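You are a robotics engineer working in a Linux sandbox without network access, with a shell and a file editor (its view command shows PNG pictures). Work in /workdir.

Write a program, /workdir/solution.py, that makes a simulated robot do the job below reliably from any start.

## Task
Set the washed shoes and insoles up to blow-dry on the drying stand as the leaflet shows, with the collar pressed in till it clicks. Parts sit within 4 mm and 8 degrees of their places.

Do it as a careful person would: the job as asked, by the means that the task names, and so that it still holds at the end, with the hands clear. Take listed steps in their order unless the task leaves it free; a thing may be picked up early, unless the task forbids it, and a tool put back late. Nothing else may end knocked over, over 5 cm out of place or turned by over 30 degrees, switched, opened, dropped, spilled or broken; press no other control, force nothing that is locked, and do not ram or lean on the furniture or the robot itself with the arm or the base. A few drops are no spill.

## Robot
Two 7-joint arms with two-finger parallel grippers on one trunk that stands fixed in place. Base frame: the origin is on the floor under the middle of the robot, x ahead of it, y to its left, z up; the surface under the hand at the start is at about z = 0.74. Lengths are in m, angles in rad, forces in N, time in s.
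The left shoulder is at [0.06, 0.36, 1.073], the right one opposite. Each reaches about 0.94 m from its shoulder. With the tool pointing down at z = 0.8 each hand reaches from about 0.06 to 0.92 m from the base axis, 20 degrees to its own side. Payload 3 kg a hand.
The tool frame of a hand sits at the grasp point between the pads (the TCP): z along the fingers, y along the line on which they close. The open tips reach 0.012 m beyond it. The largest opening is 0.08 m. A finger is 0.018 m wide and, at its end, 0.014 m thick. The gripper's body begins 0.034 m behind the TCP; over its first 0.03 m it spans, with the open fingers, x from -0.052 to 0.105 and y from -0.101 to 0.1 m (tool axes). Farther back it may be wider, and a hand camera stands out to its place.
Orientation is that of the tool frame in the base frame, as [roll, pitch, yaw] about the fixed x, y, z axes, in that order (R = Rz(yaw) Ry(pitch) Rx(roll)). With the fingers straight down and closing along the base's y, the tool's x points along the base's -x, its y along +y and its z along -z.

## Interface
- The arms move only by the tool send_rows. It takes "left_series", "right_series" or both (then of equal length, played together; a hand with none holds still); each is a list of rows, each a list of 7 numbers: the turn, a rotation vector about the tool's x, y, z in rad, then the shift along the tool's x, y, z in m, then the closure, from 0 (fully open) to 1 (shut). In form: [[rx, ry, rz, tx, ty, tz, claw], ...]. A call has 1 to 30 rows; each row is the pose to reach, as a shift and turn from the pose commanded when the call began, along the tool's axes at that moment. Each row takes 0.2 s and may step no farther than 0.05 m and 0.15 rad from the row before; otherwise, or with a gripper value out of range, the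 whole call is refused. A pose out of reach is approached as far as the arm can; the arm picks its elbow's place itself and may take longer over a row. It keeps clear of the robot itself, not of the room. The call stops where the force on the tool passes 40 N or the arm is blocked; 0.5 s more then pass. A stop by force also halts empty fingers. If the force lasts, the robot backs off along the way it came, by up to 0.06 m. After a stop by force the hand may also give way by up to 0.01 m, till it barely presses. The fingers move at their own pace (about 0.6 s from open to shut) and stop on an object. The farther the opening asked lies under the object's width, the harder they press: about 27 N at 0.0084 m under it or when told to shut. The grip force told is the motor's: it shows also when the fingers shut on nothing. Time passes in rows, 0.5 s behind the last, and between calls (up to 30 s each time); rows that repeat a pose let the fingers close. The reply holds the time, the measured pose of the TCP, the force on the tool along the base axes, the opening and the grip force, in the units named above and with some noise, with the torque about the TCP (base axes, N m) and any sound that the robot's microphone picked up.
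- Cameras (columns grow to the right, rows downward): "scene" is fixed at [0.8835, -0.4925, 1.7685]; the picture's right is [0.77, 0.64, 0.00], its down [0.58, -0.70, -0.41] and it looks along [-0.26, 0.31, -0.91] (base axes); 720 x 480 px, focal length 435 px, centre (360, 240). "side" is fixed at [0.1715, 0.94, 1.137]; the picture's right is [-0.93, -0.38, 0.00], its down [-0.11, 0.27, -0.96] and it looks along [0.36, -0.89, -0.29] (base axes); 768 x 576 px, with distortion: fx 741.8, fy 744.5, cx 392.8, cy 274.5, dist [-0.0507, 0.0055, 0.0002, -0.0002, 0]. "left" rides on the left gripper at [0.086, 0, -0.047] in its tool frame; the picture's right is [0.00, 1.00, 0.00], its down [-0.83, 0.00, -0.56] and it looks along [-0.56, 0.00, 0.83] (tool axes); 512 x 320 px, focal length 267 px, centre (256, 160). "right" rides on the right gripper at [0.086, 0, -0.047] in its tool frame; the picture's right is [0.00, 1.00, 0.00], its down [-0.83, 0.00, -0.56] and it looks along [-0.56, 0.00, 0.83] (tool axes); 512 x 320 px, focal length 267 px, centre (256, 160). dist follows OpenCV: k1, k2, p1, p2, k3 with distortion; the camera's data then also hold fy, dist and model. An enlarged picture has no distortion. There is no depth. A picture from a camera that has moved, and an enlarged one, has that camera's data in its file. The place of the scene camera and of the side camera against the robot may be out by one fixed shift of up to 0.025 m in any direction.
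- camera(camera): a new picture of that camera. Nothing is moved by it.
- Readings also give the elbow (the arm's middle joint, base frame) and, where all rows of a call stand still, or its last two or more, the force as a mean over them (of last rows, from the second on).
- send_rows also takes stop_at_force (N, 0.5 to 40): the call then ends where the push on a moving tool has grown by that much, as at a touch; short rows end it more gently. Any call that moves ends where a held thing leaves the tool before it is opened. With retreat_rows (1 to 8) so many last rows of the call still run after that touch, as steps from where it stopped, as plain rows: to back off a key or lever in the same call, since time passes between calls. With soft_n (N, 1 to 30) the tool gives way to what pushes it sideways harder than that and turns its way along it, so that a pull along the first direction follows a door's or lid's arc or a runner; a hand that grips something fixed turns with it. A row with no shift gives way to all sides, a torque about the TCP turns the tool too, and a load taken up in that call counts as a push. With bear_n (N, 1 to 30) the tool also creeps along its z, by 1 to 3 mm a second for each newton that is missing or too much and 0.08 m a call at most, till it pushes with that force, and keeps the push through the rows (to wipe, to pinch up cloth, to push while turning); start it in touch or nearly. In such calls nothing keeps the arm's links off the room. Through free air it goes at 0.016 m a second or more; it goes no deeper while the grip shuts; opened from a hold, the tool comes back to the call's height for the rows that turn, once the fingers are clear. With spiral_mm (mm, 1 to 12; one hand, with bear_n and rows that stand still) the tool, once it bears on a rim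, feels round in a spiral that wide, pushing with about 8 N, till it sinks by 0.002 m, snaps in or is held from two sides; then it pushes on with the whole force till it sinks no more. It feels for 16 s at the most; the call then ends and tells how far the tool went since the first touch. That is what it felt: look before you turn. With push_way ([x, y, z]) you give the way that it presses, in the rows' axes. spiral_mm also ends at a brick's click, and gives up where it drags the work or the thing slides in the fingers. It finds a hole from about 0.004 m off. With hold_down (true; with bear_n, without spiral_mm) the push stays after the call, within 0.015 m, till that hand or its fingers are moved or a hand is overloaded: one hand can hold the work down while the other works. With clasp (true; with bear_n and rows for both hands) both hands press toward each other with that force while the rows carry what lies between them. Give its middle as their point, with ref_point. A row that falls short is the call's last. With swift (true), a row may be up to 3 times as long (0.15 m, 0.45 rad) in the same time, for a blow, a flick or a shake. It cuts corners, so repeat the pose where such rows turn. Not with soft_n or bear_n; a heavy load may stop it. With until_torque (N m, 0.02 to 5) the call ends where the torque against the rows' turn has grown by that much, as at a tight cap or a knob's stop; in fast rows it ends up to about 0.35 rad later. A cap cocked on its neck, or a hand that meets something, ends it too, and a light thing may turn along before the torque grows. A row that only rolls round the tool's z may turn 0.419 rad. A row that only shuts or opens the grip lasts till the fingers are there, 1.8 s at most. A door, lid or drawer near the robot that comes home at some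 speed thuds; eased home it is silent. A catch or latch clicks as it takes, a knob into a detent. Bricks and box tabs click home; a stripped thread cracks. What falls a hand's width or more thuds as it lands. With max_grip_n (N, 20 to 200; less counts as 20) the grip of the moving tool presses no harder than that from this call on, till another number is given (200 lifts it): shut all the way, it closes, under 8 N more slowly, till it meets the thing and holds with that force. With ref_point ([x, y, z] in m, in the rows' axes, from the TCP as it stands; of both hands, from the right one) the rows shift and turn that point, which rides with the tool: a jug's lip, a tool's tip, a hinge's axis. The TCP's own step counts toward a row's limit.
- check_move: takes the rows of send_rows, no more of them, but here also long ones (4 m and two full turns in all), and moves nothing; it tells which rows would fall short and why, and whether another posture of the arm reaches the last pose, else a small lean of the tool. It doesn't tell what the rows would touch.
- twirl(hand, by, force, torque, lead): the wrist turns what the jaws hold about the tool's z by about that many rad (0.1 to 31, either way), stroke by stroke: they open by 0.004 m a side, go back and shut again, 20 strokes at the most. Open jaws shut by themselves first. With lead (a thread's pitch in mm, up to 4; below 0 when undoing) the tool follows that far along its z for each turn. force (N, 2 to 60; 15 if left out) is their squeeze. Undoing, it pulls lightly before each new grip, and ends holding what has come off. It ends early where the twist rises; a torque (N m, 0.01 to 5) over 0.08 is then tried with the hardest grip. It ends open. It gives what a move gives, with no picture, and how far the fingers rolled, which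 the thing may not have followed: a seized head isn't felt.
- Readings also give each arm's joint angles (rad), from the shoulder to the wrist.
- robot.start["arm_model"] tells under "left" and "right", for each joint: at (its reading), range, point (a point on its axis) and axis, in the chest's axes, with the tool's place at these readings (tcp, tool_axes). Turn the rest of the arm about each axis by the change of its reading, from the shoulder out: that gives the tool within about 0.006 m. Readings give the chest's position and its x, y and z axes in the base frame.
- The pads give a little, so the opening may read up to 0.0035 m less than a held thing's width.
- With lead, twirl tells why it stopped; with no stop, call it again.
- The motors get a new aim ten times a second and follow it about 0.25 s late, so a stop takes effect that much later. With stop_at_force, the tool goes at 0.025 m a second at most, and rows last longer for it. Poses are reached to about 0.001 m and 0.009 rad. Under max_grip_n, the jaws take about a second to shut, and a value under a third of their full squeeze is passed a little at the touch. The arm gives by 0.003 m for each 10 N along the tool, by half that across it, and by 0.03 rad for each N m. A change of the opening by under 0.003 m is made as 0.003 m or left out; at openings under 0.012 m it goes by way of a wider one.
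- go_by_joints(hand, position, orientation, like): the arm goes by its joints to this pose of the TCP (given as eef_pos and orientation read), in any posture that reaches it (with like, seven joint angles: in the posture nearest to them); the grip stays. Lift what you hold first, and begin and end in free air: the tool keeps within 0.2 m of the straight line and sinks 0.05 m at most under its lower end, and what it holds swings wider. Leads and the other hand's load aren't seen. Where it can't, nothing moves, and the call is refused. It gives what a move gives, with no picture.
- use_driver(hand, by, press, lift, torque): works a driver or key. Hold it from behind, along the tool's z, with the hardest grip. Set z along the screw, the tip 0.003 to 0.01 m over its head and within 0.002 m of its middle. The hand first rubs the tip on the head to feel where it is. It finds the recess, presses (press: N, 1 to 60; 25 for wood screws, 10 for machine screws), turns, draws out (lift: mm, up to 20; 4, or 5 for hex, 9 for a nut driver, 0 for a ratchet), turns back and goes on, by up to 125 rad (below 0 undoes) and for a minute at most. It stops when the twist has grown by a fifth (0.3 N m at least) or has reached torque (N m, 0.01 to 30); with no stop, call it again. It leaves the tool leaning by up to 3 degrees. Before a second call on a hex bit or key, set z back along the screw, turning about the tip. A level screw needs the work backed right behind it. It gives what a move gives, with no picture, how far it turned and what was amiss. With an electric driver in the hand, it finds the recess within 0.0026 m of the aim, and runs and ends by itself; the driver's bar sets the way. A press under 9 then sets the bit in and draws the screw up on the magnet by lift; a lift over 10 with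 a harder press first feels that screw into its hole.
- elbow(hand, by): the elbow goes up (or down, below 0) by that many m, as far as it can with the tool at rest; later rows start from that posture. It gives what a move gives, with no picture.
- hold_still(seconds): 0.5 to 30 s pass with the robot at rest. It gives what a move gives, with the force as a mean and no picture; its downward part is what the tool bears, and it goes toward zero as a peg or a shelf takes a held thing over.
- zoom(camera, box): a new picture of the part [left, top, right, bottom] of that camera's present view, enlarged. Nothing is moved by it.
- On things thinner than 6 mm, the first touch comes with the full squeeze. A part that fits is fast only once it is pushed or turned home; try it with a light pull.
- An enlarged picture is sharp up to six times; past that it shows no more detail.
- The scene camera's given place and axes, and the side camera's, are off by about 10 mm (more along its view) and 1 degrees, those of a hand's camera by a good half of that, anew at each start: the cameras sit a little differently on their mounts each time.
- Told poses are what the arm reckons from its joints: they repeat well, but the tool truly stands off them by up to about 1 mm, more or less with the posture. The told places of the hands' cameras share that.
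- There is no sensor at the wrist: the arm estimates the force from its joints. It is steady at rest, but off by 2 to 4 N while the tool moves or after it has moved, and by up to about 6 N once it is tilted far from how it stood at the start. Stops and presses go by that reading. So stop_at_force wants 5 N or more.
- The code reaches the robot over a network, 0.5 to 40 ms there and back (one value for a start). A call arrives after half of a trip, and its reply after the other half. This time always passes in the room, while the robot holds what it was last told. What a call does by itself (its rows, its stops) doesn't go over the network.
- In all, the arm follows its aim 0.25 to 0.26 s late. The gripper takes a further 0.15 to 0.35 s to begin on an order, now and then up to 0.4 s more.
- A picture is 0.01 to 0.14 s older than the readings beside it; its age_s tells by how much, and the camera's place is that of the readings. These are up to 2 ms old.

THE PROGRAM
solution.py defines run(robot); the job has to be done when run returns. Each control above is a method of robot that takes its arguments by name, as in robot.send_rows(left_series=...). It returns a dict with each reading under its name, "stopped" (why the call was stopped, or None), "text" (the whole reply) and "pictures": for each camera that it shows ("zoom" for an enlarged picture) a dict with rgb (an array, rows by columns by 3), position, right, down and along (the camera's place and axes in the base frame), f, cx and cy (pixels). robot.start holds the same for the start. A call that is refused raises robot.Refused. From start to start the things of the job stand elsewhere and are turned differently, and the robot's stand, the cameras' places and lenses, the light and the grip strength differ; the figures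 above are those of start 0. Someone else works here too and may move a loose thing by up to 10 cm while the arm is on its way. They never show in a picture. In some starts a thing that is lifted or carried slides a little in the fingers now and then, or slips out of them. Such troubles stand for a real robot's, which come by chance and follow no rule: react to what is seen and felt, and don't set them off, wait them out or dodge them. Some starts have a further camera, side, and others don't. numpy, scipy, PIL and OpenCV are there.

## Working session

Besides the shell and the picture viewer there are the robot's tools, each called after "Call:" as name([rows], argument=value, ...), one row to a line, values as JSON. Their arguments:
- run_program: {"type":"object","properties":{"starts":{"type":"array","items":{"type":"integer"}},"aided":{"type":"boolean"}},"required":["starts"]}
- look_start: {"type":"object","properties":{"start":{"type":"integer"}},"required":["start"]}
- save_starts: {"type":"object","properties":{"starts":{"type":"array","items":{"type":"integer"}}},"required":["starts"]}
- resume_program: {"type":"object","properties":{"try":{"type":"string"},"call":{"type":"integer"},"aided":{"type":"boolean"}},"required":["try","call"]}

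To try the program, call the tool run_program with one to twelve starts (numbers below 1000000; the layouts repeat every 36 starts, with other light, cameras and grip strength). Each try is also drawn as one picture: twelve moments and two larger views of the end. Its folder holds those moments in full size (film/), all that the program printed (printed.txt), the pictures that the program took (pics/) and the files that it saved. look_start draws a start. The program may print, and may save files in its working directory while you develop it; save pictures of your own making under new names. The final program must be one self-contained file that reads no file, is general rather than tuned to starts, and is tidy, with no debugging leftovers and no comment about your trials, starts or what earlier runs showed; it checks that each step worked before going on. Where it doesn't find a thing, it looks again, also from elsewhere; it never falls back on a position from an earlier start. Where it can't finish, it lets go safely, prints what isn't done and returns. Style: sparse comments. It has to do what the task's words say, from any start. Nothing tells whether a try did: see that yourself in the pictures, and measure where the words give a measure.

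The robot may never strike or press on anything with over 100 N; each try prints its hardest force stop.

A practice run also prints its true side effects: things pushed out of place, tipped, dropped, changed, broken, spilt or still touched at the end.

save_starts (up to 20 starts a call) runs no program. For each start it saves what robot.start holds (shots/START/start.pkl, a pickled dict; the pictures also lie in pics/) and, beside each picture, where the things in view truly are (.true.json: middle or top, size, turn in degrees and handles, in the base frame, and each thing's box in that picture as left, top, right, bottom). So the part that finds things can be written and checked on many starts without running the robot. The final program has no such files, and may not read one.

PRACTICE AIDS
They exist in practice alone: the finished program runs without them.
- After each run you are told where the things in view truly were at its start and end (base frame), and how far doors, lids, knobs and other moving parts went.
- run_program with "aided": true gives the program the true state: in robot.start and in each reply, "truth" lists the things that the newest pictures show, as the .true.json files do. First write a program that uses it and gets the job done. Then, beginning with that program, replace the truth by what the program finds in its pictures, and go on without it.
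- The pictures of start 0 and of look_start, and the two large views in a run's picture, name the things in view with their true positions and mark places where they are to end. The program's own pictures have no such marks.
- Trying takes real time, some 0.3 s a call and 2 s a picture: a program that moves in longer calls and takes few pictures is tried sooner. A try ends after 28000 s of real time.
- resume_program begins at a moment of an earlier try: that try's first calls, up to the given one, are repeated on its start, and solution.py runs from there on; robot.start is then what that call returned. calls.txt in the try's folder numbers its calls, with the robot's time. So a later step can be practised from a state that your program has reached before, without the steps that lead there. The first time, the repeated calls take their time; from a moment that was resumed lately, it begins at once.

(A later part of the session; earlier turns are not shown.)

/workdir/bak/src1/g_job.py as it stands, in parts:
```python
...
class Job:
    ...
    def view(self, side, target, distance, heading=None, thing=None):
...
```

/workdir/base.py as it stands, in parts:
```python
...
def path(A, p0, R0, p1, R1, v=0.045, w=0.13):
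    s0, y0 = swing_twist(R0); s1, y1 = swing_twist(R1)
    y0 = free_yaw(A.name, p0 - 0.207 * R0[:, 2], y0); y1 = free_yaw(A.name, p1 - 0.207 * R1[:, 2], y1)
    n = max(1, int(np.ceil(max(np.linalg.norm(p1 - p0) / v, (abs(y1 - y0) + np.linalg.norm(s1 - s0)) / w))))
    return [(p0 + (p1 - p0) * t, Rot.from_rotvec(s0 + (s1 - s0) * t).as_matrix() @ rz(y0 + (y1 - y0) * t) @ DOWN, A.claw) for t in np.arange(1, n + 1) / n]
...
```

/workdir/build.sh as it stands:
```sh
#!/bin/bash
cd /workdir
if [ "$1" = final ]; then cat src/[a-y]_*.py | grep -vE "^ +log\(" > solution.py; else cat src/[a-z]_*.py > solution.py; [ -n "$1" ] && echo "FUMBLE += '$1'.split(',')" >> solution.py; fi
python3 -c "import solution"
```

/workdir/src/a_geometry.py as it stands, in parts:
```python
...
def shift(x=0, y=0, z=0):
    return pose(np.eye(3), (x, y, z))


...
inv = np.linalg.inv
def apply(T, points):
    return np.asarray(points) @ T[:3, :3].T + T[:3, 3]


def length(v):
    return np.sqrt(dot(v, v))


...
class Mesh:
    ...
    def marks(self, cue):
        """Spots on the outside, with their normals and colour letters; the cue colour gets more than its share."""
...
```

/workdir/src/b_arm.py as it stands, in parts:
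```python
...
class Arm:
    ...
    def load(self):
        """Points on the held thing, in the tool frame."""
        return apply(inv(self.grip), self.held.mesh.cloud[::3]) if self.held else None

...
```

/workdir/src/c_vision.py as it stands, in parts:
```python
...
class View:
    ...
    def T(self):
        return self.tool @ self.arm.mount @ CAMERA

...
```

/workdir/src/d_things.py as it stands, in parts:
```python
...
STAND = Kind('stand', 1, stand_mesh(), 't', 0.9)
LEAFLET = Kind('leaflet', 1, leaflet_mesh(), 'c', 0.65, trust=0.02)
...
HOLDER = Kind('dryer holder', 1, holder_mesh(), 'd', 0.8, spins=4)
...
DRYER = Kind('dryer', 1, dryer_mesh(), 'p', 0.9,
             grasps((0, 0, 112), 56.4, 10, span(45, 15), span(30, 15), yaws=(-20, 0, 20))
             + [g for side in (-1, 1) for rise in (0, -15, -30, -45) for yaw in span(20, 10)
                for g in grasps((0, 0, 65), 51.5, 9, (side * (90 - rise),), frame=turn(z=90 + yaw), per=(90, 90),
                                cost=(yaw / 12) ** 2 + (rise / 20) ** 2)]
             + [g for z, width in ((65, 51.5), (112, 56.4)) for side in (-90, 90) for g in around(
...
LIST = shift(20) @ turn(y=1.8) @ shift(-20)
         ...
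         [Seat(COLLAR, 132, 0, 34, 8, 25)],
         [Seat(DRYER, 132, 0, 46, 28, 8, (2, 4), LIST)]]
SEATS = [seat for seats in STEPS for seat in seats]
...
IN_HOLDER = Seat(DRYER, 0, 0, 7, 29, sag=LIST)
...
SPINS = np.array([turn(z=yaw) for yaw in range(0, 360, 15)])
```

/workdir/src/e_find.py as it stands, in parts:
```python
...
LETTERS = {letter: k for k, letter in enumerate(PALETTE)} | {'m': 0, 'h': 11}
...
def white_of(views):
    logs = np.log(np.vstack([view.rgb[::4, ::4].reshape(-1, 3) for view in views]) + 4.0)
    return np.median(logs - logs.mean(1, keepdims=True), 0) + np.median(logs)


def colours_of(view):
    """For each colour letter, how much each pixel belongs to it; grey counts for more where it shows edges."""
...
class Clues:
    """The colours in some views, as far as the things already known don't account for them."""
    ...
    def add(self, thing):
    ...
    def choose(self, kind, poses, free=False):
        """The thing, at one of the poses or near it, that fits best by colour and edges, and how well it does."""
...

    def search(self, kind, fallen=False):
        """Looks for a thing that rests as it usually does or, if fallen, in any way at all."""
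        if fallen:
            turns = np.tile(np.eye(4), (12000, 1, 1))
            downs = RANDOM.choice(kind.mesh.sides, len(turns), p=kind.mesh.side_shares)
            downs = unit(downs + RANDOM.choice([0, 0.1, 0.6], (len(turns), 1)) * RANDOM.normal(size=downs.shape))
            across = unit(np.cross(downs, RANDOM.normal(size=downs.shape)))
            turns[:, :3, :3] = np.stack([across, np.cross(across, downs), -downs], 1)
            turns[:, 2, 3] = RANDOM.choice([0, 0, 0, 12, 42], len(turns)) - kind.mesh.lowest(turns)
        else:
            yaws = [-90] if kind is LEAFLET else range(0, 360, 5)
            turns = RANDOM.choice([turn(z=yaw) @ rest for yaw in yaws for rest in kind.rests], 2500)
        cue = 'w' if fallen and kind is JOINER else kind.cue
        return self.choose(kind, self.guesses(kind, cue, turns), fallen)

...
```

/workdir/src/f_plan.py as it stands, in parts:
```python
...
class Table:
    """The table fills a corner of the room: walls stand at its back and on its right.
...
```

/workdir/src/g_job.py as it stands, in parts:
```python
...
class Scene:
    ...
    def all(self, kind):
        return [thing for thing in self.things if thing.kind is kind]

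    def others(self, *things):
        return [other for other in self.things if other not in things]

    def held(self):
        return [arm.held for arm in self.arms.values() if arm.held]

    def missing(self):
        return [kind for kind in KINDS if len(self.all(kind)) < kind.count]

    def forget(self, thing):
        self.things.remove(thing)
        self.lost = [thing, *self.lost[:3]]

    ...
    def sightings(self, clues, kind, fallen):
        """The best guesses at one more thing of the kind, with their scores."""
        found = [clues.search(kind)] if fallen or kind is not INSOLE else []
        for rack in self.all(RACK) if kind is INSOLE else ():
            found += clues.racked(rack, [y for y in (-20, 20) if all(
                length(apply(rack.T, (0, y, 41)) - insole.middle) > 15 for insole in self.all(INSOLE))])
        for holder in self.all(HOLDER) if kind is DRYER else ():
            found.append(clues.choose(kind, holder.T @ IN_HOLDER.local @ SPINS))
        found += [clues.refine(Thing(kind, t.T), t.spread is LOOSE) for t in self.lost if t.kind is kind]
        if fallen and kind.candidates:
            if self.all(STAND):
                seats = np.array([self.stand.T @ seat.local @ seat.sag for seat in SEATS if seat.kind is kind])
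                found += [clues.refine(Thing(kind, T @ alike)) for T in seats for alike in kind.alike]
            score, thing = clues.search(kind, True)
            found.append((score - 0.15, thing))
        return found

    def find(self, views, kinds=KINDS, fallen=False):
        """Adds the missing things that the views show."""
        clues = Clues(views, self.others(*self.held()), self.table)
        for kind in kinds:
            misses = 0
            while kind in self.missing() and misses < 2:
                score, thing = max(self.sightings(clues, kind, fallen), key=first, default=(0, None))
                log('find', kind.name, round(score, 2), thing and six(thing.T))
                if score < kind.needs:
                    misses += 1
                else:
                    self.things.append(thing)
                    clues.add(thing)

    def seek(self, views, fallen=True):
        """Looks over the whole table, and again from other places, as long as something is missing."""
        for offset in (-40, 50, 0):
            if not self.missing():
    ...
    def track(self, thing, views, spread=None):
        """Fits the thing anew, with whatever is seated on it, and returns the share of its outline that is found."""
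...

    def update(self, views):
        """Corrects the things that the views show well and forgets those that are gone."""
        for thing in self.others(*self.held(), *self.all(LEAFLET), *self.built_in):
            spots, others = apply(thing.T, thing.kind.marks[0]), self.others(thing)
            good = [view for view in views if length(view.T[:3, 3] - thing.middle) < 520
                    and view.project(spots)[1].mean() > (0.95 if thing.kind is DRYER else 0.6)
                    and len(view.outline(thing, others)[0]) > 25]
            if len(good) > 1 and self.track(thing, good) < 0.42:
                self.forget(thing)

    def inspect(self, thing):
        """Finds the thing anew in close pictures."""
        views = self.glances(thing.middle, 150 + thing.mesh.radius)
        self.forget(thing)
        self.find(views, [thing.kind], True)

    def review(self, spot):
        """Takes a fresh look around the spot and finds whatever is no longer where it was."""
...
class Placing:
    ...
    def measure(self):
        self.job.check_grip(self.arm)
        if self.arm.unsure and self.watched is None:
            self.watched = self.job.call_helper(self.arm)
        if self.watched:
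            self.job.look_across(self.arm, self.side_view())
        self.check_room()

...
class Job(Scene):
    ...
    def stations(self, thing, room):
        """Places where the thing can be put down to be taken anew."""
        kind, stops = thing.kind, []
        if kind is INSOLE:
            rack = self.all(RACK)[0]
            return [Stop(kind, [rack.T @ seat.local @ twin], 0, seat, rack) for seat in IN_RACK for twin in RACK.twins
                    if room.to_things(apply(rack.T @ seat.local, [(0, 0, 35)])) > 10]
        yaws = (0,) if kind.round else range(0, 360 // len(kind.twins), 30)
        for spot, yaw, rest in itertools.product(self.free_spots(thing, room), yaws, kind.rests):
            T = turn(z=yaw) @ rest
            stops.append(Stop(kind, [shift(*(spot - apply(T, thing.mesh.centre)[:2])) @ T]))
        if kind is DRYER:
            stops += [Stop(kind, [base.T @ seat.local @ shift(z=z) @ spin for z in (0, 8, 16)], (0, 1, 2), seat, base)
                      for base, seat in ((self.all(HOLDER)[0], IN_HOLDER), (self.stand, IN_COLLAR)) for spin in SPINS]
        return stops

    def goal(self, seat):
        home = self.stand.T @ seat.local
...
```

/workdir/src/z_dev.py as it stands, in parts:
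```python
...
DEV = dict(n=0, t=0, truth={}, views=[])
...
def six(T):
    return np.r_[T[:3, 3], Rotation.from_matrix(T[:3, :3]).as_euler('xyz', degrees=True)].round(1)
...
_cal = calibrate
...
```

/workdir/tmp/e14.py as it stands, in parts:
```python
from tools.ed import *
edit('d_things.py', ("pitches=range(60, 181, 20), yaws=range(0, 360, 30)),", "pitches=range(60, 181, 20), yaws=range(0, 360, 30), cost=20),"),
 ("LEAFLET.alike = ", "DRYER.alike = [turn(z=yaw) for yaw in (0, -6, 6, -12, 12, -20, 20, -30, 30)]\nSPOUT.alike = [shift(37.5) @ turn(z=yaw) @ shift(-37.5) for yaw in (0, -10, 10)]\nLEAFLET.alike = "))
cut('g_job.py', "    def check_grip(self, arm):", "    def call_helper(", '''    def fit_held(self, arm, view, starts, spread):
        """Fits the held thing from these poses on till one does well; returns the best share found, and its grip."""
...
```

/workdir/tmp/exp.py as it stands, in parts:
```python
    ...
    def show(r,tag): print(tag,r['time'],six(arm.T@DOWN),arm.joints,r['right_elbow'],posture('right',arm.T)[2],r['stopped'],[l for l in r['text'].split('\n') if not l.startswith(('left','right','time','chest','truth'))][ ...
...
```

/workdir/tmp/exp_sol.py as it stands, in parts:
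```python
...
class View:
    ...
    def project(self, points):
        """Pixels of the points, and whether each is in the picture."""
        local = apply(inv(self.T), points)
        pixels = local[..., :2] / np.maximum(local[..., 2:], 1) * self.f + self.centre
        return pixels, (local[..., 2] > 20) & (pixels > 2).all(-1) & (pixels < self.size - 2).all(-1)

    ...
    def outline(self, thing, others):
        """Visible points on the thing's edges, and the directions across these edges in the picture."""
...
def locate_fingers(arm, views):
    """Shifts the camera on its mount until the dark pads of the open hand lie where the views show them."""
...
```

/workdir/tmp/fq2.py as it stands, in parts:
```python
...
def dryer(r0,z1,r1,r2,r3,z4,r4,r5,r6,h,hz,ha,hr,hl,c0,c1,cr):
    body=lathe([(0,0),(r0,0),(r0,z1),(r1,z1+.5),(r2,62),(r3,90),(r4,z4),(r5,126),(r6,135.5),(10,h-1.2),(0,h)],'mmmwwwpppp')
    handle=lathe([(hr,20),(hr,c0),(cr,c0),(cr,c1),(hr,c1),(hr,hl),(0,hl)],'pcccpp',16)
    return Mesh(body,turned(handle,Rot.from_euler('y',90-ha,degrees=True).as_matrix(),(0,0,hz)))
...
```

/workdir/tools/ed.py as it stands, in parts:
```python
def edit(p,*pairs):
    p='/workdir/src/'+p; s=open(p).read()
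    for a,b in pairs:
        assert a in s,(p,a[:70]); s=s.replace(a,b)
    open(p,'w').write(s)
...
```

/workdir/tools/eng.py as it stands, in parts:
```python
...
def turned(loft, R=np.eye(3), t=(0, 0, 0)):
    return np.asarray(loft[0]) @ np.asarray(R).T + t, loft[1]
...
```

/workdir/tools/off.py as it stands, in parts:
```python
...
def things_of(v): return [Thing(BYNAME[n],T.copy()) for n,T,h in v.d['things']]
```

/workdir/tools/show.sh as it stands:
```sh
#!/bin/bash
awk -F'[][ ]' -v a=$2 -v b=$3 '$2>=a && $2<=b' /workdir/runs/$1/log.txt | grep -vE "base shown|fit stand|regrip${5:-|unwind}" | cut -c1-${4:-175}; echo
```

View /workdir/runs/063_start33/film.png

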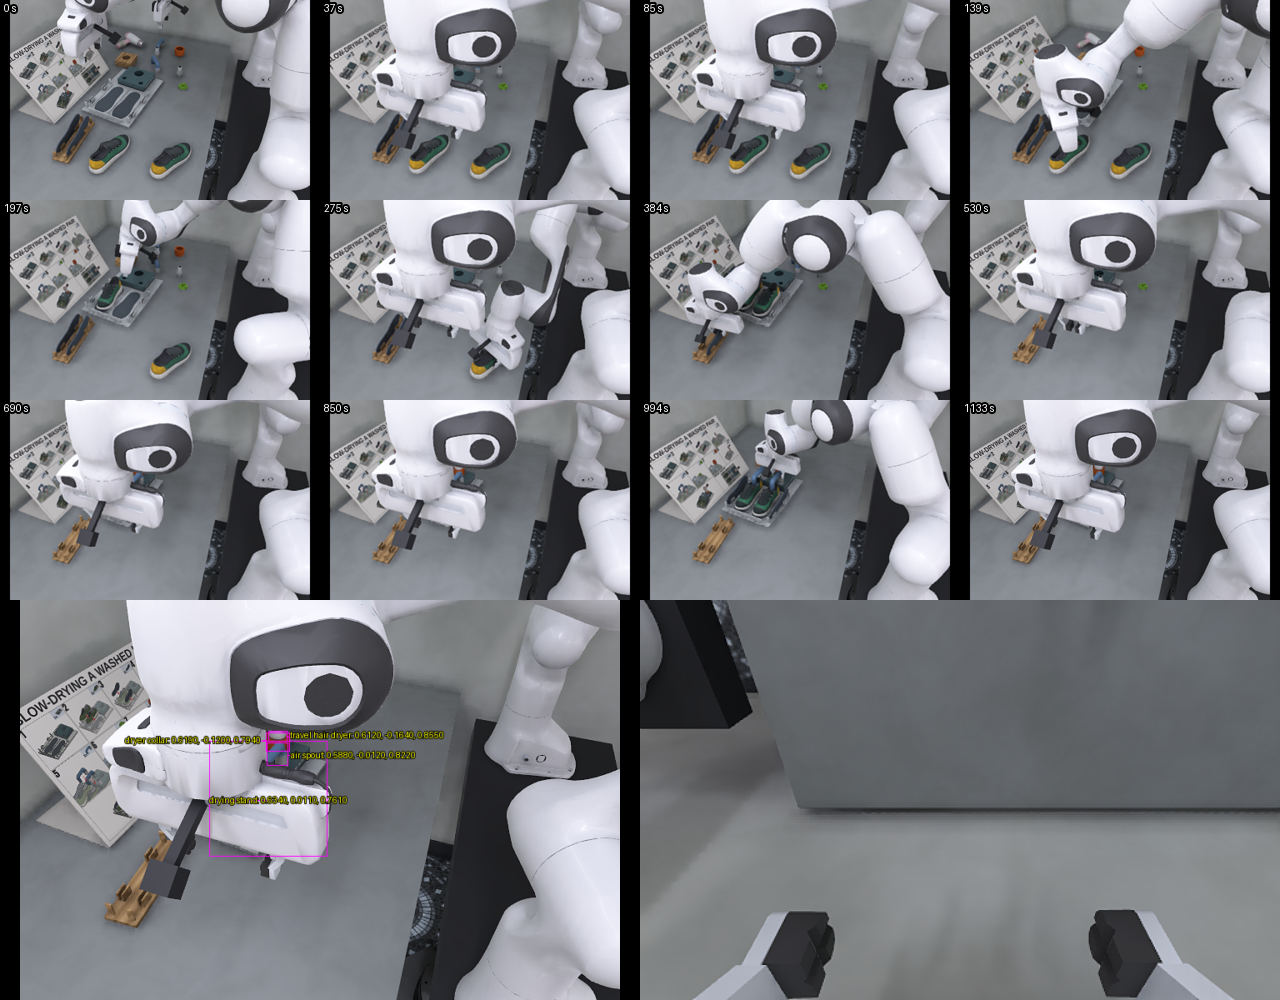

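```bash
cd /workdir; cat > tmp/h1.py <<'E'
from tools.off import *
arms,V=load('064_start30')
arms['left'].white=white_of([v for v in V[:4]]); arms['right'].white=white_of(V[4:8])
ims=[]
H=shift(717,-337,0)
for v in V[:24]:
    px,ins=v.project(np.array([[717,-337,18.]]))
    if not ins[0]: continue
    c=colours_of(v)[LETTERS['d']]
    im=v.rgb[...,::-1].copy(); m=cv2.cvtColor(c,cv2.COLOR_GRAY2BGR)
    cv2.putText(im,str(v.d['i']),(5,20),0,0.7,(0,0,255),2)
    ims.append(np.hstack([im,m]))
    u,w=px[0].astype(int)
    print(v.d['i'],v.d['side'],u,w,(c>178).sum())
cv2.imwrite('tmp/h1.png',np.vstack(ims[:4]))
print(arms['right'].white, arms['left'].white)
E
./py tmp/h1.py
```

```text
1 left 116 288 5715
4 right 43 137 4509
6 right 329 137 2971
7 right 194 257 1885
8 left 359 268 2252
9 left 102 241 5206
11 left 281 305 17312
13 right 129 26 10276
14 right 294 151 5618
15 right 52 105 7545
16 left 226 287 2401
17 left 46 241 6715
19 left 135 301 45578
20 right 91 152 6714
21 right 258 25 7361
22 right 376 110 4507
23 right 105 113 4202
[4.49 4.56 4.58] [4.74 4.81 4.82]
```

View /workdir/tmp/h1.png

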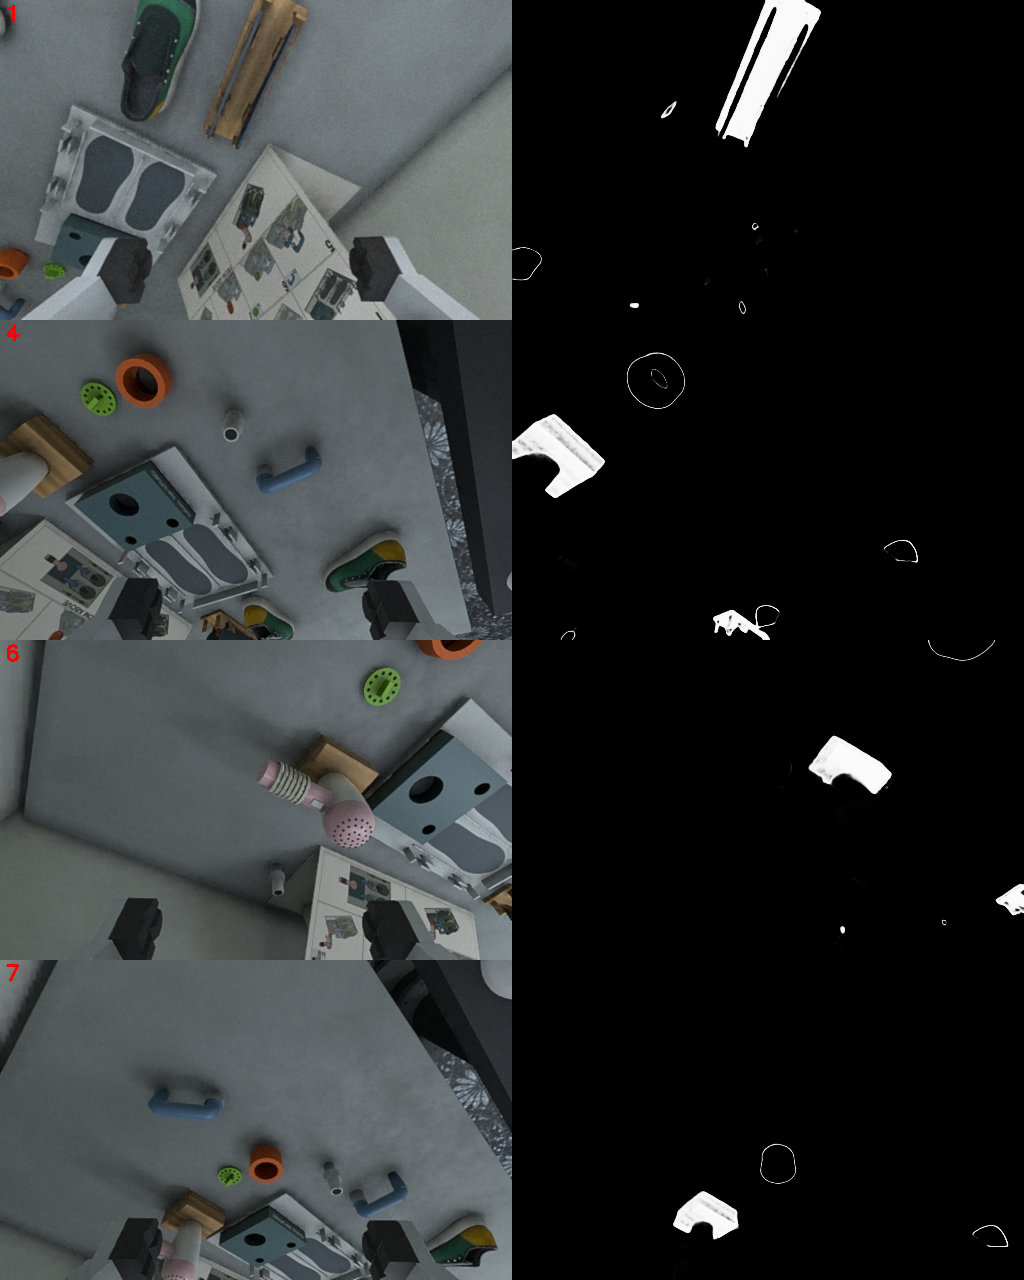

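```bash
cd /workdir; cat > tmp/e1.py <<'E'
import sys; sys.path.insert(0,'/workdir')
from tools.ed import *
edit('e_find.py',
("""    def search(self, kind, fallen=False):
        \"\"\"Looks for a thing that rests as it usually does or, if fallen, in any way at all.\"\"\"""",
"""    def search(self, kind, fallen=False, rests=None):
        \"\"\"Looks for a thing in one of these rests, in a usual one or, if fallen, in any pose at all.\"\"\""""),
("for yaw in yaws for rest in kind.rests], 2500)", "for yaw in yaws for rest in rests or kind.rests], 2500)"))
edit('g_job.py',
("""        for holder in self.all(HOLDER) if kind is DRYER else ():
            found.append(clues.choose(kind, holder.T @ IN_HOLDER.local @ SPINS))
""",
"""        if kind is DRYER:
            found.append(clues.search(kind, rests=[IN_HOLDER.local @ IN_HOLDER.sag]))
            found += [clues.choose(kind, holder.T @ IN_HOLDER.local @ SPINS) for holder in self.all(HOLDER)]
        if kind is HOLDER:
            found += [clues.choose(kind, shift(*dryer.T[:2, 3]) @ SPINS) for dryer in self.all(DRYER)]
"""),
("""        \"\"\"Adds the missing things that the views show.\"\"\"
        clues = Clues(views, self.others(*self.held()), self.table)
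""",
"""        \"\"\"Adds the missing things that the views show, and tries again if the new ones may have hidden others.\"\"\"
        clues, count = Clues(views, self.others(*self.held()), self.table), len(self.things)
"""),
("""                    clues.add(thing)

    def seek""",
"""                    clues.add(thing)
        if len(self.things) > count and set(kinds) & set(self.missing()):
            self.find(views, kinds, fallen)

    def seek"""))
E
python3 tmp/e1.py && ./build.sh && cat > tmp/h2.py <<'E'
from tools.off import *
import time
run=sys.argv[1]
arms,V=load(run,lambda d:d['i']<8,None)
job=Job.__new__(Job); job.things=[]; job.table=Table(); job.arms=arms; job.lost=[]; job.built_in={}
S.DEV['job']=job
for k,s in enumerate(('left','right')):
    own=[v for v in V if v.d['side']==s]; arms[s].white=white_of(own); locate_fingers(arms[s],own)
    if s=='left': job.table.measure(own)
S.fit=S._fit
t=time.time()
job.find(V,(LEAFLET,STAND)); S._cal(list(arms.values()),[job.stand],V,(8,6,4,3,2)); job.find(V); print(time.time()-t)
E
./py tmp/h2.py 064_start30; for d in runs/05[5-9]* runs/06[0-24]*; do [ -f $d/log.txt ] && echo -n "$(grep -c 'plan dryer' $d/log.txt) "; done
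```

```text
find leaflet 0.94 [937.  -43.2  -0.    0.   -0.  -90.4]
find stand 1.1 [662.  -87.   -0.   -0.    0.  -93.2]
find dryer holder 0.45 [ 746.3  216.8    0.    -0.    -0.  -145.9]
find dryer holder 0.51 [ 690.  -336.8    0.    -0.    -0.  -180. ]
find insole rack 1.15 [746.6 241.1   0.    0.   -0.  -85.1]
find shoe 1.09 [ 384.3  125.2   -0.    -0.    -0.  -154.4]
find shoe 1.08 [632.7 217.1   0.   -0.    0.  -85.4]
find insole 1.2 [727.4 238.3  10.    2.6  -0.  -85.3]
find insole 0.82 [768.2 241.   10.    4.7  -0.  -85. ]
find spout 1.04 [ 413.1 -143.7    0.     0.     0.    -1.1]
find spout 0.95 [ 505.8 -511.1   -0.    -0.     0.   128.7]
find cartridge 1.42 [ 587.1 -356.3    0.     0.     0.    10.5]
find collar 1.37 [ 507.5 -344.1    0.    -0.    -0.   147.1]
find dryer 1.17 [ 717.6 -336.4   10.3    0.4    2.7  -89.3]
FLIP
FLIP
FLIP
find joiner 1.2 [ 928.8 -293.1    0.    -0.     0.     7. ]
FLIP
FLIP
find joiner 0.95 [ 443.  -245.4   -0.     0.    -0.   -93.6]
find dryer holder 1.54 [ 717.3 -336.8    0.    -0.    -0.  -179.2]
10.203119039535522
0 0 2 2 3 2 4 2 2 2 2 2 2 1 0 0 0 0 0 0 0 0 0 0 0 0 0 0 0 0 0 0 0 4 3 5 6 8 5 0 6 0 4 
```

```bash
cd /workdir; cat src/c_vision.py; grep -n "def dryer_mesh" -A16 src/a_geometry.py; grep -E "fit dryer [23]|plan dryer" runs/064_start33/log.txt | cut -c1-140
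```

```text
# ---------------------------------------------------------------- seeing

FINGER = Mesh(([[(x * wide, y, z) for x, y in ((-1, near), (1, near), (1, far), (-1, far))]
                for z, wide, near, far in ((-34, 11, 1, 28), (-22, 11, 1, 26), (-7, 10, -0.6, 16), (13, 10, -0.6, 15),
                                           (13, 0, 7, 7))], 'k'))
SLIDING = np.array([30, 30, 0, 0, 0, 0.5])
LOOSE = np.array([10, 10, 10, 0.2, 0.2, 0.2])
NARROWING = (6, 4, 2.5, 1.5, 1, 1)


def first(pair):
    return pair[0]


def sample(image, pixels):
    return cv2.remap(image, (pixels - 0.5).astype(np.float32), None, cv2.INTER_LINEAR, borderMode=cv2.BORDER_REPLICATE)


class View:
    def __init__(self, arm, picture):
        self.arm, self.rgb = arm, picture['rgb']
        self.tool, self.colours = arm.T, None
        self.f, self.centre = picture['f'], np.array([picture['cx'], picture['cy']])
        self.size = np.array(self.rgb.shape[1::-1])
        self.smooth = cv2.GaussianBlur(np.sqrt(self.rgb.astype(np.float32) + 6), (0, 0), 0.8)
        self.hands = [(FINGER, arm.T @ turn(z=z) @ shift(y=arm.gap / 2)) for z in (0, 180)]
        self.hands.append((hand_mesh(round(arm.partner.gap)), arm.partner.T))

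    @property
    def T(self):
        return self.tool @ self.arm.mount @ CAMERA

    def project(self, points):
        """Pixels of the points, and whether each is in the picture."""
        local = apply(inv(self.T), points)
        pixels = local[..., :2] / np.maximum(local[..., 2:], 1) * self.f + self.centre
        return pixels, (local[..., 2] > 20) & (pixels > 2).all(-1) & (pixels < self.size - 2).all(-1)

    def sees(self, points, things):
        """Which points are in the picture and hidden neither by the things nor by the hands."""
        seen = self.project(points)[1]
        eye = self.T[:3, 3]
        for mesh, T in self.hands + [(thing.mesh, thing.T) for thing in things]:
            near = seen & (length(np.cross(unit(points - eye), apply(T, mesh.centre) - eye)) < mesh.radius)
            if near.any():
                back = inv(T)
                seen[near] = ~mesh.hides(apply(back, eye), apply(back, points[near]))
        return seen

    def outline(self, thing, others):
        """Visible points on the thing's edges, and the directions across these edges in the picture."""
        mesh = thing.mesh
        facing = dot(apply(inv(thing.T), self.T[:3, 3]) - mesh.middles, mesh.normals) > 0
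        a, b = facing[mesh.edges[:, 2:].T]
        ends = apply(thing.T, mesh.vertices)[mesh.edges[(a != b) | (a & mesh.sharp), :2]]
        ends = ends[(apply(inv(self.T), ends)[..., 2] > 10).all(1)]
        if not len(ends):
            return np.zeros((0, 3)), np.zeros((0, 2))
        along = np.diff(self.project(ends)[0], axis=1)[:, 0]
        sizes = length(along) + 1e-6
        total = np.cumsum(sizes)
        marks = np.arange(0, total[-1], max(3, total[-1] / 1200))
        k = np.searchsorted(total, marks)
        points = ends[k, 1] + (ends[k, 0] - ends[k, 1]) * ((total[k] - marks) / sizes[k])[:, None]
        seen = self.sees(points, [thing, *others])
        return points[seen], unit(along[k[seen], ::-1] * (1, -1))

    def edge_offsets(self, pixels, across, reach):
        """How far the nearest edge lies across each pixel, and how distinct it is (0 to 1)."""
        steps = np.arange(-np.ceil(reach) - 2, np.ceil(reach) + 2.1, 0.5)
        profile = sample(self.smooth, pixels[:, None] + across[:, None] * steps[:, None])
        slope = length(profile[:, 2:] - profile[:, :-2])
        before, here, after, steps = slope[:, :-2], slope[:, 1:-1], slope[:, 2:], steps[2:-2]
        merit = np.sqrt(here) * (here >= after) * (here > before) * np.exp(-0.5 * (steps / (0.6 * reach)) ** 2)
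        best = np.arange(len(pixels)), merit.argmax(1)
        before, here, after = before[best], here[best], after[best]
        offsets = steps[best[1]] + 0.5 * np.clip(0.5 * (before - after) / (before - 2 * here + after - 1e-6), -1, 1)
        return offsets, np.minimum(here / 0.8, 1) * (merit[best] > 0) * (here > 0.2)

    def edge_terms(self, thing, others, reach, frame):
        """Least-squares terms that pull the model onto the edges within reach (mm), and the counts of hits and tries.

        The unknowns are the thing's twist in the frame and the turn of the camera about the fingers.
        """
        points, across = self.outline(thing, others)
        if len(points) < 8:
            return np.zeros((9, 10)), np.zeros(2)
        local = apply(inv(self.T), points)
        scale = self.f / np.median(local[:, 2])
        width = max(reach * scale, 2)
        offsets, weights = self.edge_offsets(self.project(points)[0], across, width)
        hits = ((abs(offsets) < max(1.2, 0.8 * scale)) * np.minimum(2 * weights, 1)).sum()
        gain = np.c_[across, -dot(across, local[:, :2]) / local[:, 2]] * self.f / local[:, 2:]
        gain = gain @ self.T[:3, :3].T
        rows = np.hstack([gain @ frame[:3, :3], np.cross(points - frame[:3, 3], gain) @ frame[:3, :3],
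                          np.cross(gain, points - self.tool[:3, 3]) @ self.tool[:3, :3]])
        weights = weights / (1 + (offsets / (0.4 * width)) ** 2) / (0.25 + (0.3 * scale) ** 2)
        weights *= min(0.3, 60 / len(points))
        return rows.T * weights @ np.c_[rows, offsets], np.array([hits, len(points)])


def fit(thing, views, others, reaches, spread, frame=None):
    """Moves the thing's model onto the edges in the views and returns the share of its outline that is found.

    spread tells how far it may shift and turn along the axes of frame; reaches are the search widths in mm.
    """
    lying = frame is None and thing.mesh.lowest(thing.T) < 3
    frame = thing.level if frame is None else frame
    stiffness, total = (np.array(spread) + 1e-6) ** -2.0, np.zeros(6)
    for reach in reaches:
        terms, (hits, tries) = map(sum, zip(*[view.edge_terms(thing, others, reach, frame) for view in views]))
        if lying:
            foot = min(apply(thing.T, thing.mesh.hull), key=lambda point: point[2])
            row = np.r_[UP, np.cross(foot - frame[:3, 3], UP) @ frame[:3, :3], 0, 0, 0, -foot[2]]
            terms += 25 * np.outer(row[:9], row)
        step = np.linalg.solve(terms[:6, :6] + np.diag(stiffness), terms[:6, 9] - stiffness * total)
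        total += step
        thing.T = frame @ twist(step) @ inv(frame) @ thing.T
    return hits / max(tries, 20)


def best_fit(thing, views, others, starts, spread, frame=None, enough=1):
    """Fits from each start in turn till one does well enough, keeps the best pose and returns its share.

    Poses are compared by the length of outline that bears them out, so that none wins by hiding a part.
    """
    fits = []
    for thing.T in starts:
        share = fit(thing, views, others, NARROWING, spread, frame)
        shown = sum(len(view.outline(thing, others)[0]) for view in views)
        fits.append(((share - 0.45 - 0.025 * bool(fits)) * shown ** 0.7, share, thing.T))
        if share > enough:
            break
    _, share, thing.T = max(fits, key=first)
    return share


def locate_fingers(arm, views):
    """Shifts the camera on its mount until the dark pads of the open hand lie where the views show them."""
    view = next(view for view in views if view.arm is arm)
    light = np.mean([view.smooth.sum(2) for view in views if view.arm is arm], 0)
    rim = np.vstack([np.linspace((9, 49.4, 7.6), (9.1, 49.4, -3.4), 8), np.linspace((9, 43, 9.4), (9, 48, 9.4), 8)])
    outward = np.repeat([(0, 1, 0), (0, 0, 1.4)], 8, 0)
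    rim, outward = (np.vstack([half, half * (1, -1, 1)]) for half in (rim, outward))
    for step, count in ((1.4, 15), (0.4, 6), (0.1, 6)):
        shifts = np.array(list(itertools.product(np.arange(-count, count + 1) * step, repeat=3)))
        contrast = 0
        for side in (1, -1):
            points = apply(view.tool, rim + side * max(step, 0.35) * outward - shifts[:, None])
            pixels = view.project(points)[0]
            contrast += side * sample(light, pixels).sum(1)
        arm.mount = shift(*shifts[contrast.argmax()]) @ arm.mount


def calibrate(arms, things, views, reaches):
    """Corrects the turn of the hands' cameras about the fingers together with the poses of the things."""
    stiffness = (np.concatenate([t.spread for t in things] + [[0.015] * 3] * len(arms)) + 1e-6) ** -2.0
    total = np.zeros(len(stiffness))
    for reach in reaches:
        normal, pull = np.diag(stiffness), -stiffness * total
        for (k, thing), view in itertools.product(enumerate(things), views):
            terms = view.edge_terms(thing, [t for t in things if t is not thing], reach, thing.level)[0]
            unknowns = np.r_[6 * k + np.arange(6), 6 * len(things) + 3 * arms.index(view.arm) + np.arange(3)]
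            normal[np.ix_(unknowns, unknowns)] += terms[:, :9] * thing.kind.trust
            pull[unknowns] += terms[:, 9] * thing.kind.trust
        steps = np.linalg.solve(normal, pull)
        total += steps
        for thing, step in zip(things, steps[:6 * len(things)].reshape(-1, 6)):
            thing.T = thing.level @ twist(step) @ inv(thing.level) @ thing.T
        for arm, step in zip(arms, steps[6 * len(things):].reshape(-1, 3)):
            arm.mount = twist(np.r_[0, 0, 0, step]) @ arm.mount
283:def dryer_mesh():
284-    barrel = lathe([(0, 0), (20, 0), (20, 30), (20.6, 30.5), (25.6, 62), (27.8, 90), (28.2, 111.8), (26, 126),
285-                    (19.4, 135.5), (10, 138.1), (0, 139.3)], 'mmmwwwpppp')
286-    handle = lathe([(13.45, 20), (13.45, 63.5), (17.25, 63.5), (17.25, 101), (13.45, 101), (13.45, 112.7),
287-                    (0, 112.7)], 'pcccpp', sides=16)
288-    return Mesh(barrel, moved(handle, shift(z=92.35) @ turn(y=86.25)), block(43, 0, 7, 4, (108, 112), 'w'))
289-
290-
291-def rack_mesh():
292-    return Mesh(block(0, 0, 100, 32, (0, 10), 'd'),
293-                *[part for y in (-20, 20) for part in slot(y, 10, (-50.2, 45.2), (-91.4, 91.4), 'd')])
294-
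295-
296-def holder_mesh():
297-    return Mesh(block(0, 0, 45, 45, (0, 36), 'd'), lathe([(20.6, 36.05), (0, 36.05)], 'h'))
298-
299-
[531 693s] plan dryer 28.6 2 Stop
[584 783s]  fit dryer 2 q 0.80 [ 619.5 -119.6   46.4    0.     2.2 -155.9] moved 3.1 1.1
[584 783s] plan dryer 12.1 1 Stop
[621 831s] plan dryer 12.0 1 Stop
[665 890s]  fit dryer 3 q 0.87 [ 618.8 -119.4   46.6    0.1    2.3  -96.5] moved 1.4 0.7
[715 962s]  fit dryer 3 q 0.91 [ 618.5 -119.2   47.1    0.     2.1  -96.5] moved 0.8 0.4
[724 976s]  fit dryer 2 q 0.97 [ 619.3 -119.    47.4    0.2    2.2 -100.6] moved 0.8 4.1
[749 1008s] plan dryer 12.0 1 Stop
[791 1063s]  fit dryer 3 q 0.86 [ 618.9 -119.4   46.5    0.2    2.3  -96.9] moved 1.4 0.7
```

```bash
cd /workdir; cat > tmp/h3.py <<'E'
from tools.off import *
arms,V=load('064_start33',lambda d: 716<=d['n']<=724 or 590<d['n']<626)
ims=[]
for v in V:
    th=things_of(v); d=[t for t in th if t.kind is DRYER][0]
    im=v.rgb[...,::-1].copy()
    for u in v.project(v.outline(d,[t for t in th if t is not d])[0])[0]: cv2.circle(im,tuple(int(x) for x in u),1,(0,0,255),-1)
    cv2.putText(im,str(v.d['n']),(5,20),0,0.7,(0,0,255),2); ims.append(im)
    print(v.d['n'], v.project(apply(d.T,DRYER.marks[0]))[1].mean(), six(d.T))
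ims=ims[-6:]
cv2.imwrite('tmp/h1.png',np.vstack([np.hstack(ims[:3]),np.hstack(ims[3:6])]))
E
./py tmp/h3.py
```

```text
592 1.0 [ 619.2 -119.5   46.4    0.1    2.1 -156. ]
599 0.7583892617449665 [ 619.1 -119.6   46.4    0.1    2.1 -156. ]
603 0.7472035794183445 [ 618.3 -119.8  108.6   -0.2   -0.2  -96.9]
604 0.7472035794183445 [ 618.3 -119.8  108.6   -0.2   -0.2  -96.9]
609 0.7472035794183445 [ 618.6 -120.5   85.8    0.1   -0.3  -97. ]
610 0.7472035794183445 [ 618.6 -120.5   85.8    0.1   -0.3  -97. ]
620 1.0 [ 618.3 -120.    46.6    0.     1.8  -97. ]
621 1.0 [ 618.3 -120.    46.6    0.     1.8  -97. ]
718 0.959731543624161 [ 618.5 -119.2   47.1    0.     2.1  -96.5]
721 0.9686800894854586 [ 618.5 -119.2   47.1    0.     2.1  -96.5]
724 0.7807606263982103 [ 618.5 -119.2   47.1    0.     2.1  -96.5]
```

View /workdir/tmp/h1.png

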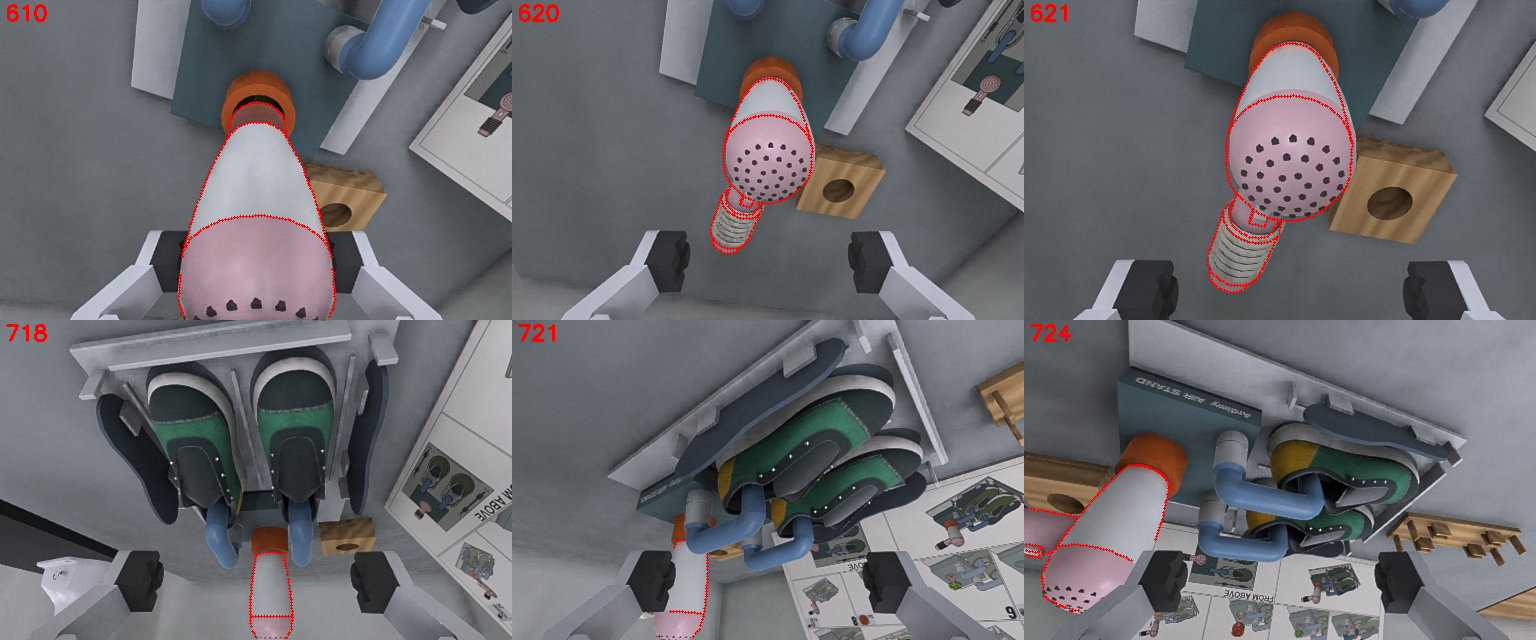

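```bash
cd /workdir; tools/show.sh 064_start33 598 726 150 | grep -v "grip dryer" | cut -c1-150
```

```text
[598 806s]   open left 0 -> gap 55.6 F [ 0.8  0.2 -0.7] q [ 0.63  0.76  0.12  1.39 -0.14  0.98 -1.57]
[599 806s] PUT [ 618.3 -120.    46.     0.     0.   -97. ] tool [ 618.2 -119.9  157.2    0.    -0.2  -77.1] F [ 0.8  0.2 -0.7]
[616 825s]   rows {'stop_at_force': 7} F [ 1.2  0.6 -0.2] gap 0.0556 STOP stopped in row 7 (left hand): FORCE []
[616 825s] touch: left 0.5
[617 827s]   rows {'bear_n': 8} F [1.5 1.8 4.9] gap 0.0556 STOP  []
[617 827s] put: left 0.5
[618 829s]   open left 67.6 -> gap 67.6 F [0.1 0.3 1.7] q [ 0.73  0.77 -0.03  1.37  0.03  0.99 -0.65]
[621 831s]  fit dryer 1 q 0.76 [ 619.3 -117.3   46.6    0.     1.8  -97.4] moved 2.9 0.3
[621 831s] placed [-3.   0.6 -0.1  0.   0.  -0.2] [3.  0.2] truth-est [ 1.6 -0.5  1.1] tilt 0/2
[621 831s] plan dryer 12.0 1 Stop
[625 839s] TAKE right dryer grasp [  0.   0. 112.   0.   0. 160.] opening 76.4 tool [ 618.9 -120.6  158.6    0.6   -1.7   62.8]
[629 847s]  fit dryer 1 q 0.89 [ 618.7 -118.2   46.6    0.     1.8  -97. ] moved 1.3 0.2
[631 848s]  fit dryer 1 q 0.88 [ 618.9 -117.9   46.6    0.     1.8  -96.8] moved 0.3 0.2
[637 857s]   open right 0 -> gap 55.4 F [ 1.4 -1.   1. ] q [ 0.51  0.39 -0.11  2.02  0.12  0.72 -0.78]
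[638 857s] PUT [ 618.3 -120.    46.     0.     0.   -97. ] tool [ 618.4 -119.4  158.     0.1   -1.2   63.3] F [ 1.4 -1.   1. ]
[648 866s]   rows {'stop_at_force': 7} F [ 1.1 -1.4  1.3] gap 0.0554 STOP stopped in row 2 (right hand): FORCE []
[648 866s] touch: left 1.1
[649 868s]   rows {'bear_n': 8} F [-1.6 -2.6  8.3] gap 0.0554 STOP  []
[649 868s] put: left 1.1
[650 870s]   open right 67.4 -> gap 67.4 F [ 1.8 -0.5  0.9] q [ 0.51  0.4  -0.11  2.    0.1   0.73 -0.77]
[653 872s]  fit dryer 1 q 0.84 [ 618.4 -120.5   46.6    0.     1.8  -96.8] moved 1.5 0.1
[653 872s] placed [ 1.4 -0.6  0.  -0.   0.   0.1] [1.5 0.1] truth-est [-0.9 -0.2  0.1] tilt 2/2
[665 890s]  fit dryer holder 3 q 0.98 [ 738.  -240.2    0.     0.     0.  -180. ] moved 0.5 0.1
[665 890s]  fit shoe 2 q 0.91 [686.7  66.5  12.    0.    0.  -96.4] moved 1.2 0.6
[665 890s]  fit spout 2 q 0.85 [587.8 -13.1  53.9  -1.1  -4.2 -98.4] moved 1.6 1.5
[665 890s]  fit spout 2 q 0.88 [672.3 -23.5  53.2  -1.2  -4.6 -94.1] moved 3.1 3.2
[665 890s]  fit collar 3 q 0.85 [ 618.9 -119.9   34.    -0.    -0.    67.9] moved 0.6 0.0
[665 890s]  fit dryer 3 q 0.87 [ 618.8 -119.4   46.6    0.1    2.3  -96.5] moved 1.4 0.7
[675 908s]  fit shoe 3 q 0.86 [686.5  65.9  12.    0.    0.  -97.1] moved 0.3 0.8
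[675 908s]  fit insole 3 q 0.89 [743.6  59.9  12.   -3.6  -0.  -96.7] moved 0.9 0.5
[675 908s]  fit insole 3 q 0.89 [541.6  81.2  12.    5.4   0.  -96.8] moved 1.2 0.9
[675 908s]  fit spout 3 q 0.86 [588.6 -13.7  53.7  -0.1  -4.8 -98.7] moved 1.4 1.5
[675 908s]  fit spout 3 q 0.87 [673.8 -23.4  53.6   0.8  -4.6 -94.3] moved 2.0 2.4
[675 908s]  fit collar 2 q 0.82 [ 619.3 -120.    34.    -0.    -0.    68.1] moved 0.9 0.0
[675 908s]  fit shoe 3 q 0.81 [599.7  76.6  12.    0.    0.  -97. ] moved 0.6 0.0
[675 908s] plan spout 12.1 1 Stop
[679 921s] TAKE left spout grasp [17.  0. 47.  0.  0.  0.] opening 40 tool [672.1 -36.5 101.8   0.9  -4.7 -94.4]
[683 928s]  fit spout 1 q 0.99 [673.7 -23.4  53.6   0.9  -4.7 -94. ] moved 0.2 0.3
[685 929s]  fit spout 1 q 1.00 [673.7 -23.4  53.6   0.9  -4.7 -94.1] moved 0.0 0.1
[691 937s]   open left 0 -> gap 20.6 F [2.  0.1 1.7] q [ 0.36  0.83  0.26  1.47 -0.17  0.82 -1.  ]
[692 937s]  grip spout q 1.00 delta [0.5 0.  0.3 0.6 0.5 0. ]
[692 937s] PUT [674.8 -24.7  56.    0.    0.  -96.9] tool [672.7 -42.  103.2   0.6  -0.5 -96.9] F [2.  0.1 1.7]
[701 944s] touch: left -0.6
[702 946s]   rows {'bear_n': 10} F [0.2 1.7 9.5] gap 0.0206 STOP  []
[702 946s] put: left -0.8
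[703 947s]   open left 32.6 -> gap 32.6 F [1.  0.4 1.2] q [ 0.4   0.85  0.23  1.41 -0.22  0.89 -1.  ]
[706 950s]  fit spout 1 q 0.99 [675.  -23.1  53.4   0.   -4.  -97. ] moved 0.5 0.2
[706 950s] placed [-0.3  0.4  0.  -0.  -0.  -0.2] [0.5 0.2] truth-est [-0.  -0.3  0.2] tilt 4/4
[715 962s]  fit dryer holder 3 q 0.97 [ 737.8 -239.6    0.     0.     0.   179.9] moved 0.6 0.1
[715 962s]  fit spout 3 q 0.83 [588.1 -13.6  54.   -0.3  -4.8 -98.8] moved 0.7 0.2
[715 962s]  fit spout 2 q 0.90 [673.8 -23.7  53.   -2.7  -4.6 -96.5] moved 1.4 2.7
[715 962s]  fit collar 3 q 0.88 [ 618.7 -119.8   34.    -0.    -0.    68.2] moved 0.6 0.0
[715 962s]  fit dryer 3 q 0.91 [ 618.5 -119.2   47.1    0.     2.1  -96.5] moved 0.8 0.4
[724 976s]  fit shoe 3 q 0.85 [686.1  65.2  12.    0.    0.  -97. ] moved 1.5 0.1
[724 976s]  fit insole 3 q 0.94 [743.3  59.4  12.   -4.1  -0.  -96.6] moved 1.5 0.5
[724 976s]  fit insole 3 q 0.92 [541.3  81.4  12.    5.4   0.  -96.7] moved 0.4 0.0
[724 976s]  fit spout 3 q 0.87 [588.2 -13.4  53.8  -0.4  -5.  -99. ] moved 0.3 0.3
[724 976s]  fit spout 3 q 0.89 [674.7 -23.5  54.   -0.7  -4.9 -97.1] moved 1.3 2.0
[724 976s]  fit collar 2 q 0.83 [ 619.  -119.8   34.    -0.    -0.    68.2] moved 0.2 0.0
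[724 976s]  fit dryer 2 q 0.97 [ 619.3 -119.    47.4    0.2    2.2 -100.6] moved 0.8 4.1
[724 976s]  fit shoe 3 q 0.85 [599.3  76.   12.    0.    0.  -96.8] moved 1.2 0.1
[724 976s] plan spout 12.1 1 Stop
[724 976s] TAKE left spout grasp [17.  0. 47.  0.  0.  0.] opening 40 tool [586.5 -26.2 102.1  -0.4  -4.9 -99. ]
```

```bash
cd /workdir; cat > tmp/e1.py <<'E'
import sys; sys.path.insert(0,'/workdir')
from tools.ed import *
edit('d_things.py',("28, 8, (2, 4), LIST)","28, 8, (3.2, 3), LIST)"))
cut('g_job.py','    def update(self, views):','    def inspect(', '''    def update(self, views):
        """Corrects the things that the views show well and forgets those that are gone.

        Only its handle tells how the dryer is turned.
        """
        def shows(view, thing):
            points = apply(inv(thing.T), view.outline(thing, self.others(thing))[0])
            return (length(view.T[:3, 3] - thing.middle) < 520
                    and view.project(apply(thing.T, thing.kind.marks[0]))[1].mean() > 0.6
                    and len(points[points[:, 0] > 70] if thing.kind is DRYER else points) > 25)

        for thing in self.others(*self.held(), *self.all(LEAFLET), *self.built_in):
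            good = [view for view in views if shows(view, thing)]
            if len(good) > 1 and self.track(thing, good) < 0.42:
                self.forget(thing)

''')
E
python3 tmp/e1.py && ./build.sh; ls start0 start0/pics; cat start0/pics/000_scene.json | head -c 1500; grep -h "TRUE spout" runs/06[0-4]*/log.txt | head -20
```

```text
start0:
pics

start0/pics:
000_left.json
000_left.png
000_right.json
000_right.png
000_scene.json
000_scene.png
000_side.json
000_side.png
{"position": [0.8835, -0.4925, 1.7685], "right": [0.7688, 0.6395, 0.0], "down": [0.5835, -0.7015, -0.4093], "along": [-0.2617, 0.3147, -0.9124], "f": 435.0, "cx": 360.0, "cy": 240.0, "age_s": 0.094}[1336 2320s] TRUE spout [ 252.1 -114.3  -56.5] 127.0 0
[1336 2320s] TRUE spout [ 252.1 -202.3  -56.5] 127.0 0
[807 1199s] TRUE spout [244.7  -2.3 -56.5] -27.0 0
[807 1199s] TRUE spout [244.7 -90.3 -56.5] -27.0 0
[754 1093s] TRUE spout [-58.9 277.9 -56.5] 124.0 0
[754 1093s] TRUE spout [-58.9 189.9 -56.5] 124.0 0
[645 929s] TRUE spout [234.   64.  -56.5] -177.0 0
[645 929s] TRUE spout [234.  -24.  -56.5] -177.0 0
[633 921s] TRUE spout [ 292.  -157.2  -56.5] 37.0 0
[633 921s] TRUE spout [ 292.  -245.2  -56.5] 37.0 0
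[1909 3317s] TRUE spout [-63.2 246.4 -56.5] -154.0 0
[1909 3317s] TRUE spout [-63.2 158.4 -56.5] -154.0 0
[769 1048s] TRUE spout [ 252.1 -114.3  -56.5] 127.0 0
[769 1048s] TRUE spout [ 252.1 -202.3  -56.5] 127.0 0
[595 849s] TRUE spout [244.9  -2.4 -56.5] -27.0 0
[595 849s] TRUE spout [244.9 -90.4 -56.5] -27.0 0
[617 822s] TRUE spout [ -79.1 -244.9  -56.5] -173.0 0
[617 822s] TRUE spout [ -79.1 -332.9  -56.5] -173.0 0
[801 1245s] TRUE spout [ 136.2 -178.5  -56.5] -55.0 0
[801 1245s] TRUE spout [ 136.2 -266.5  -56.5] -55.0 0
```

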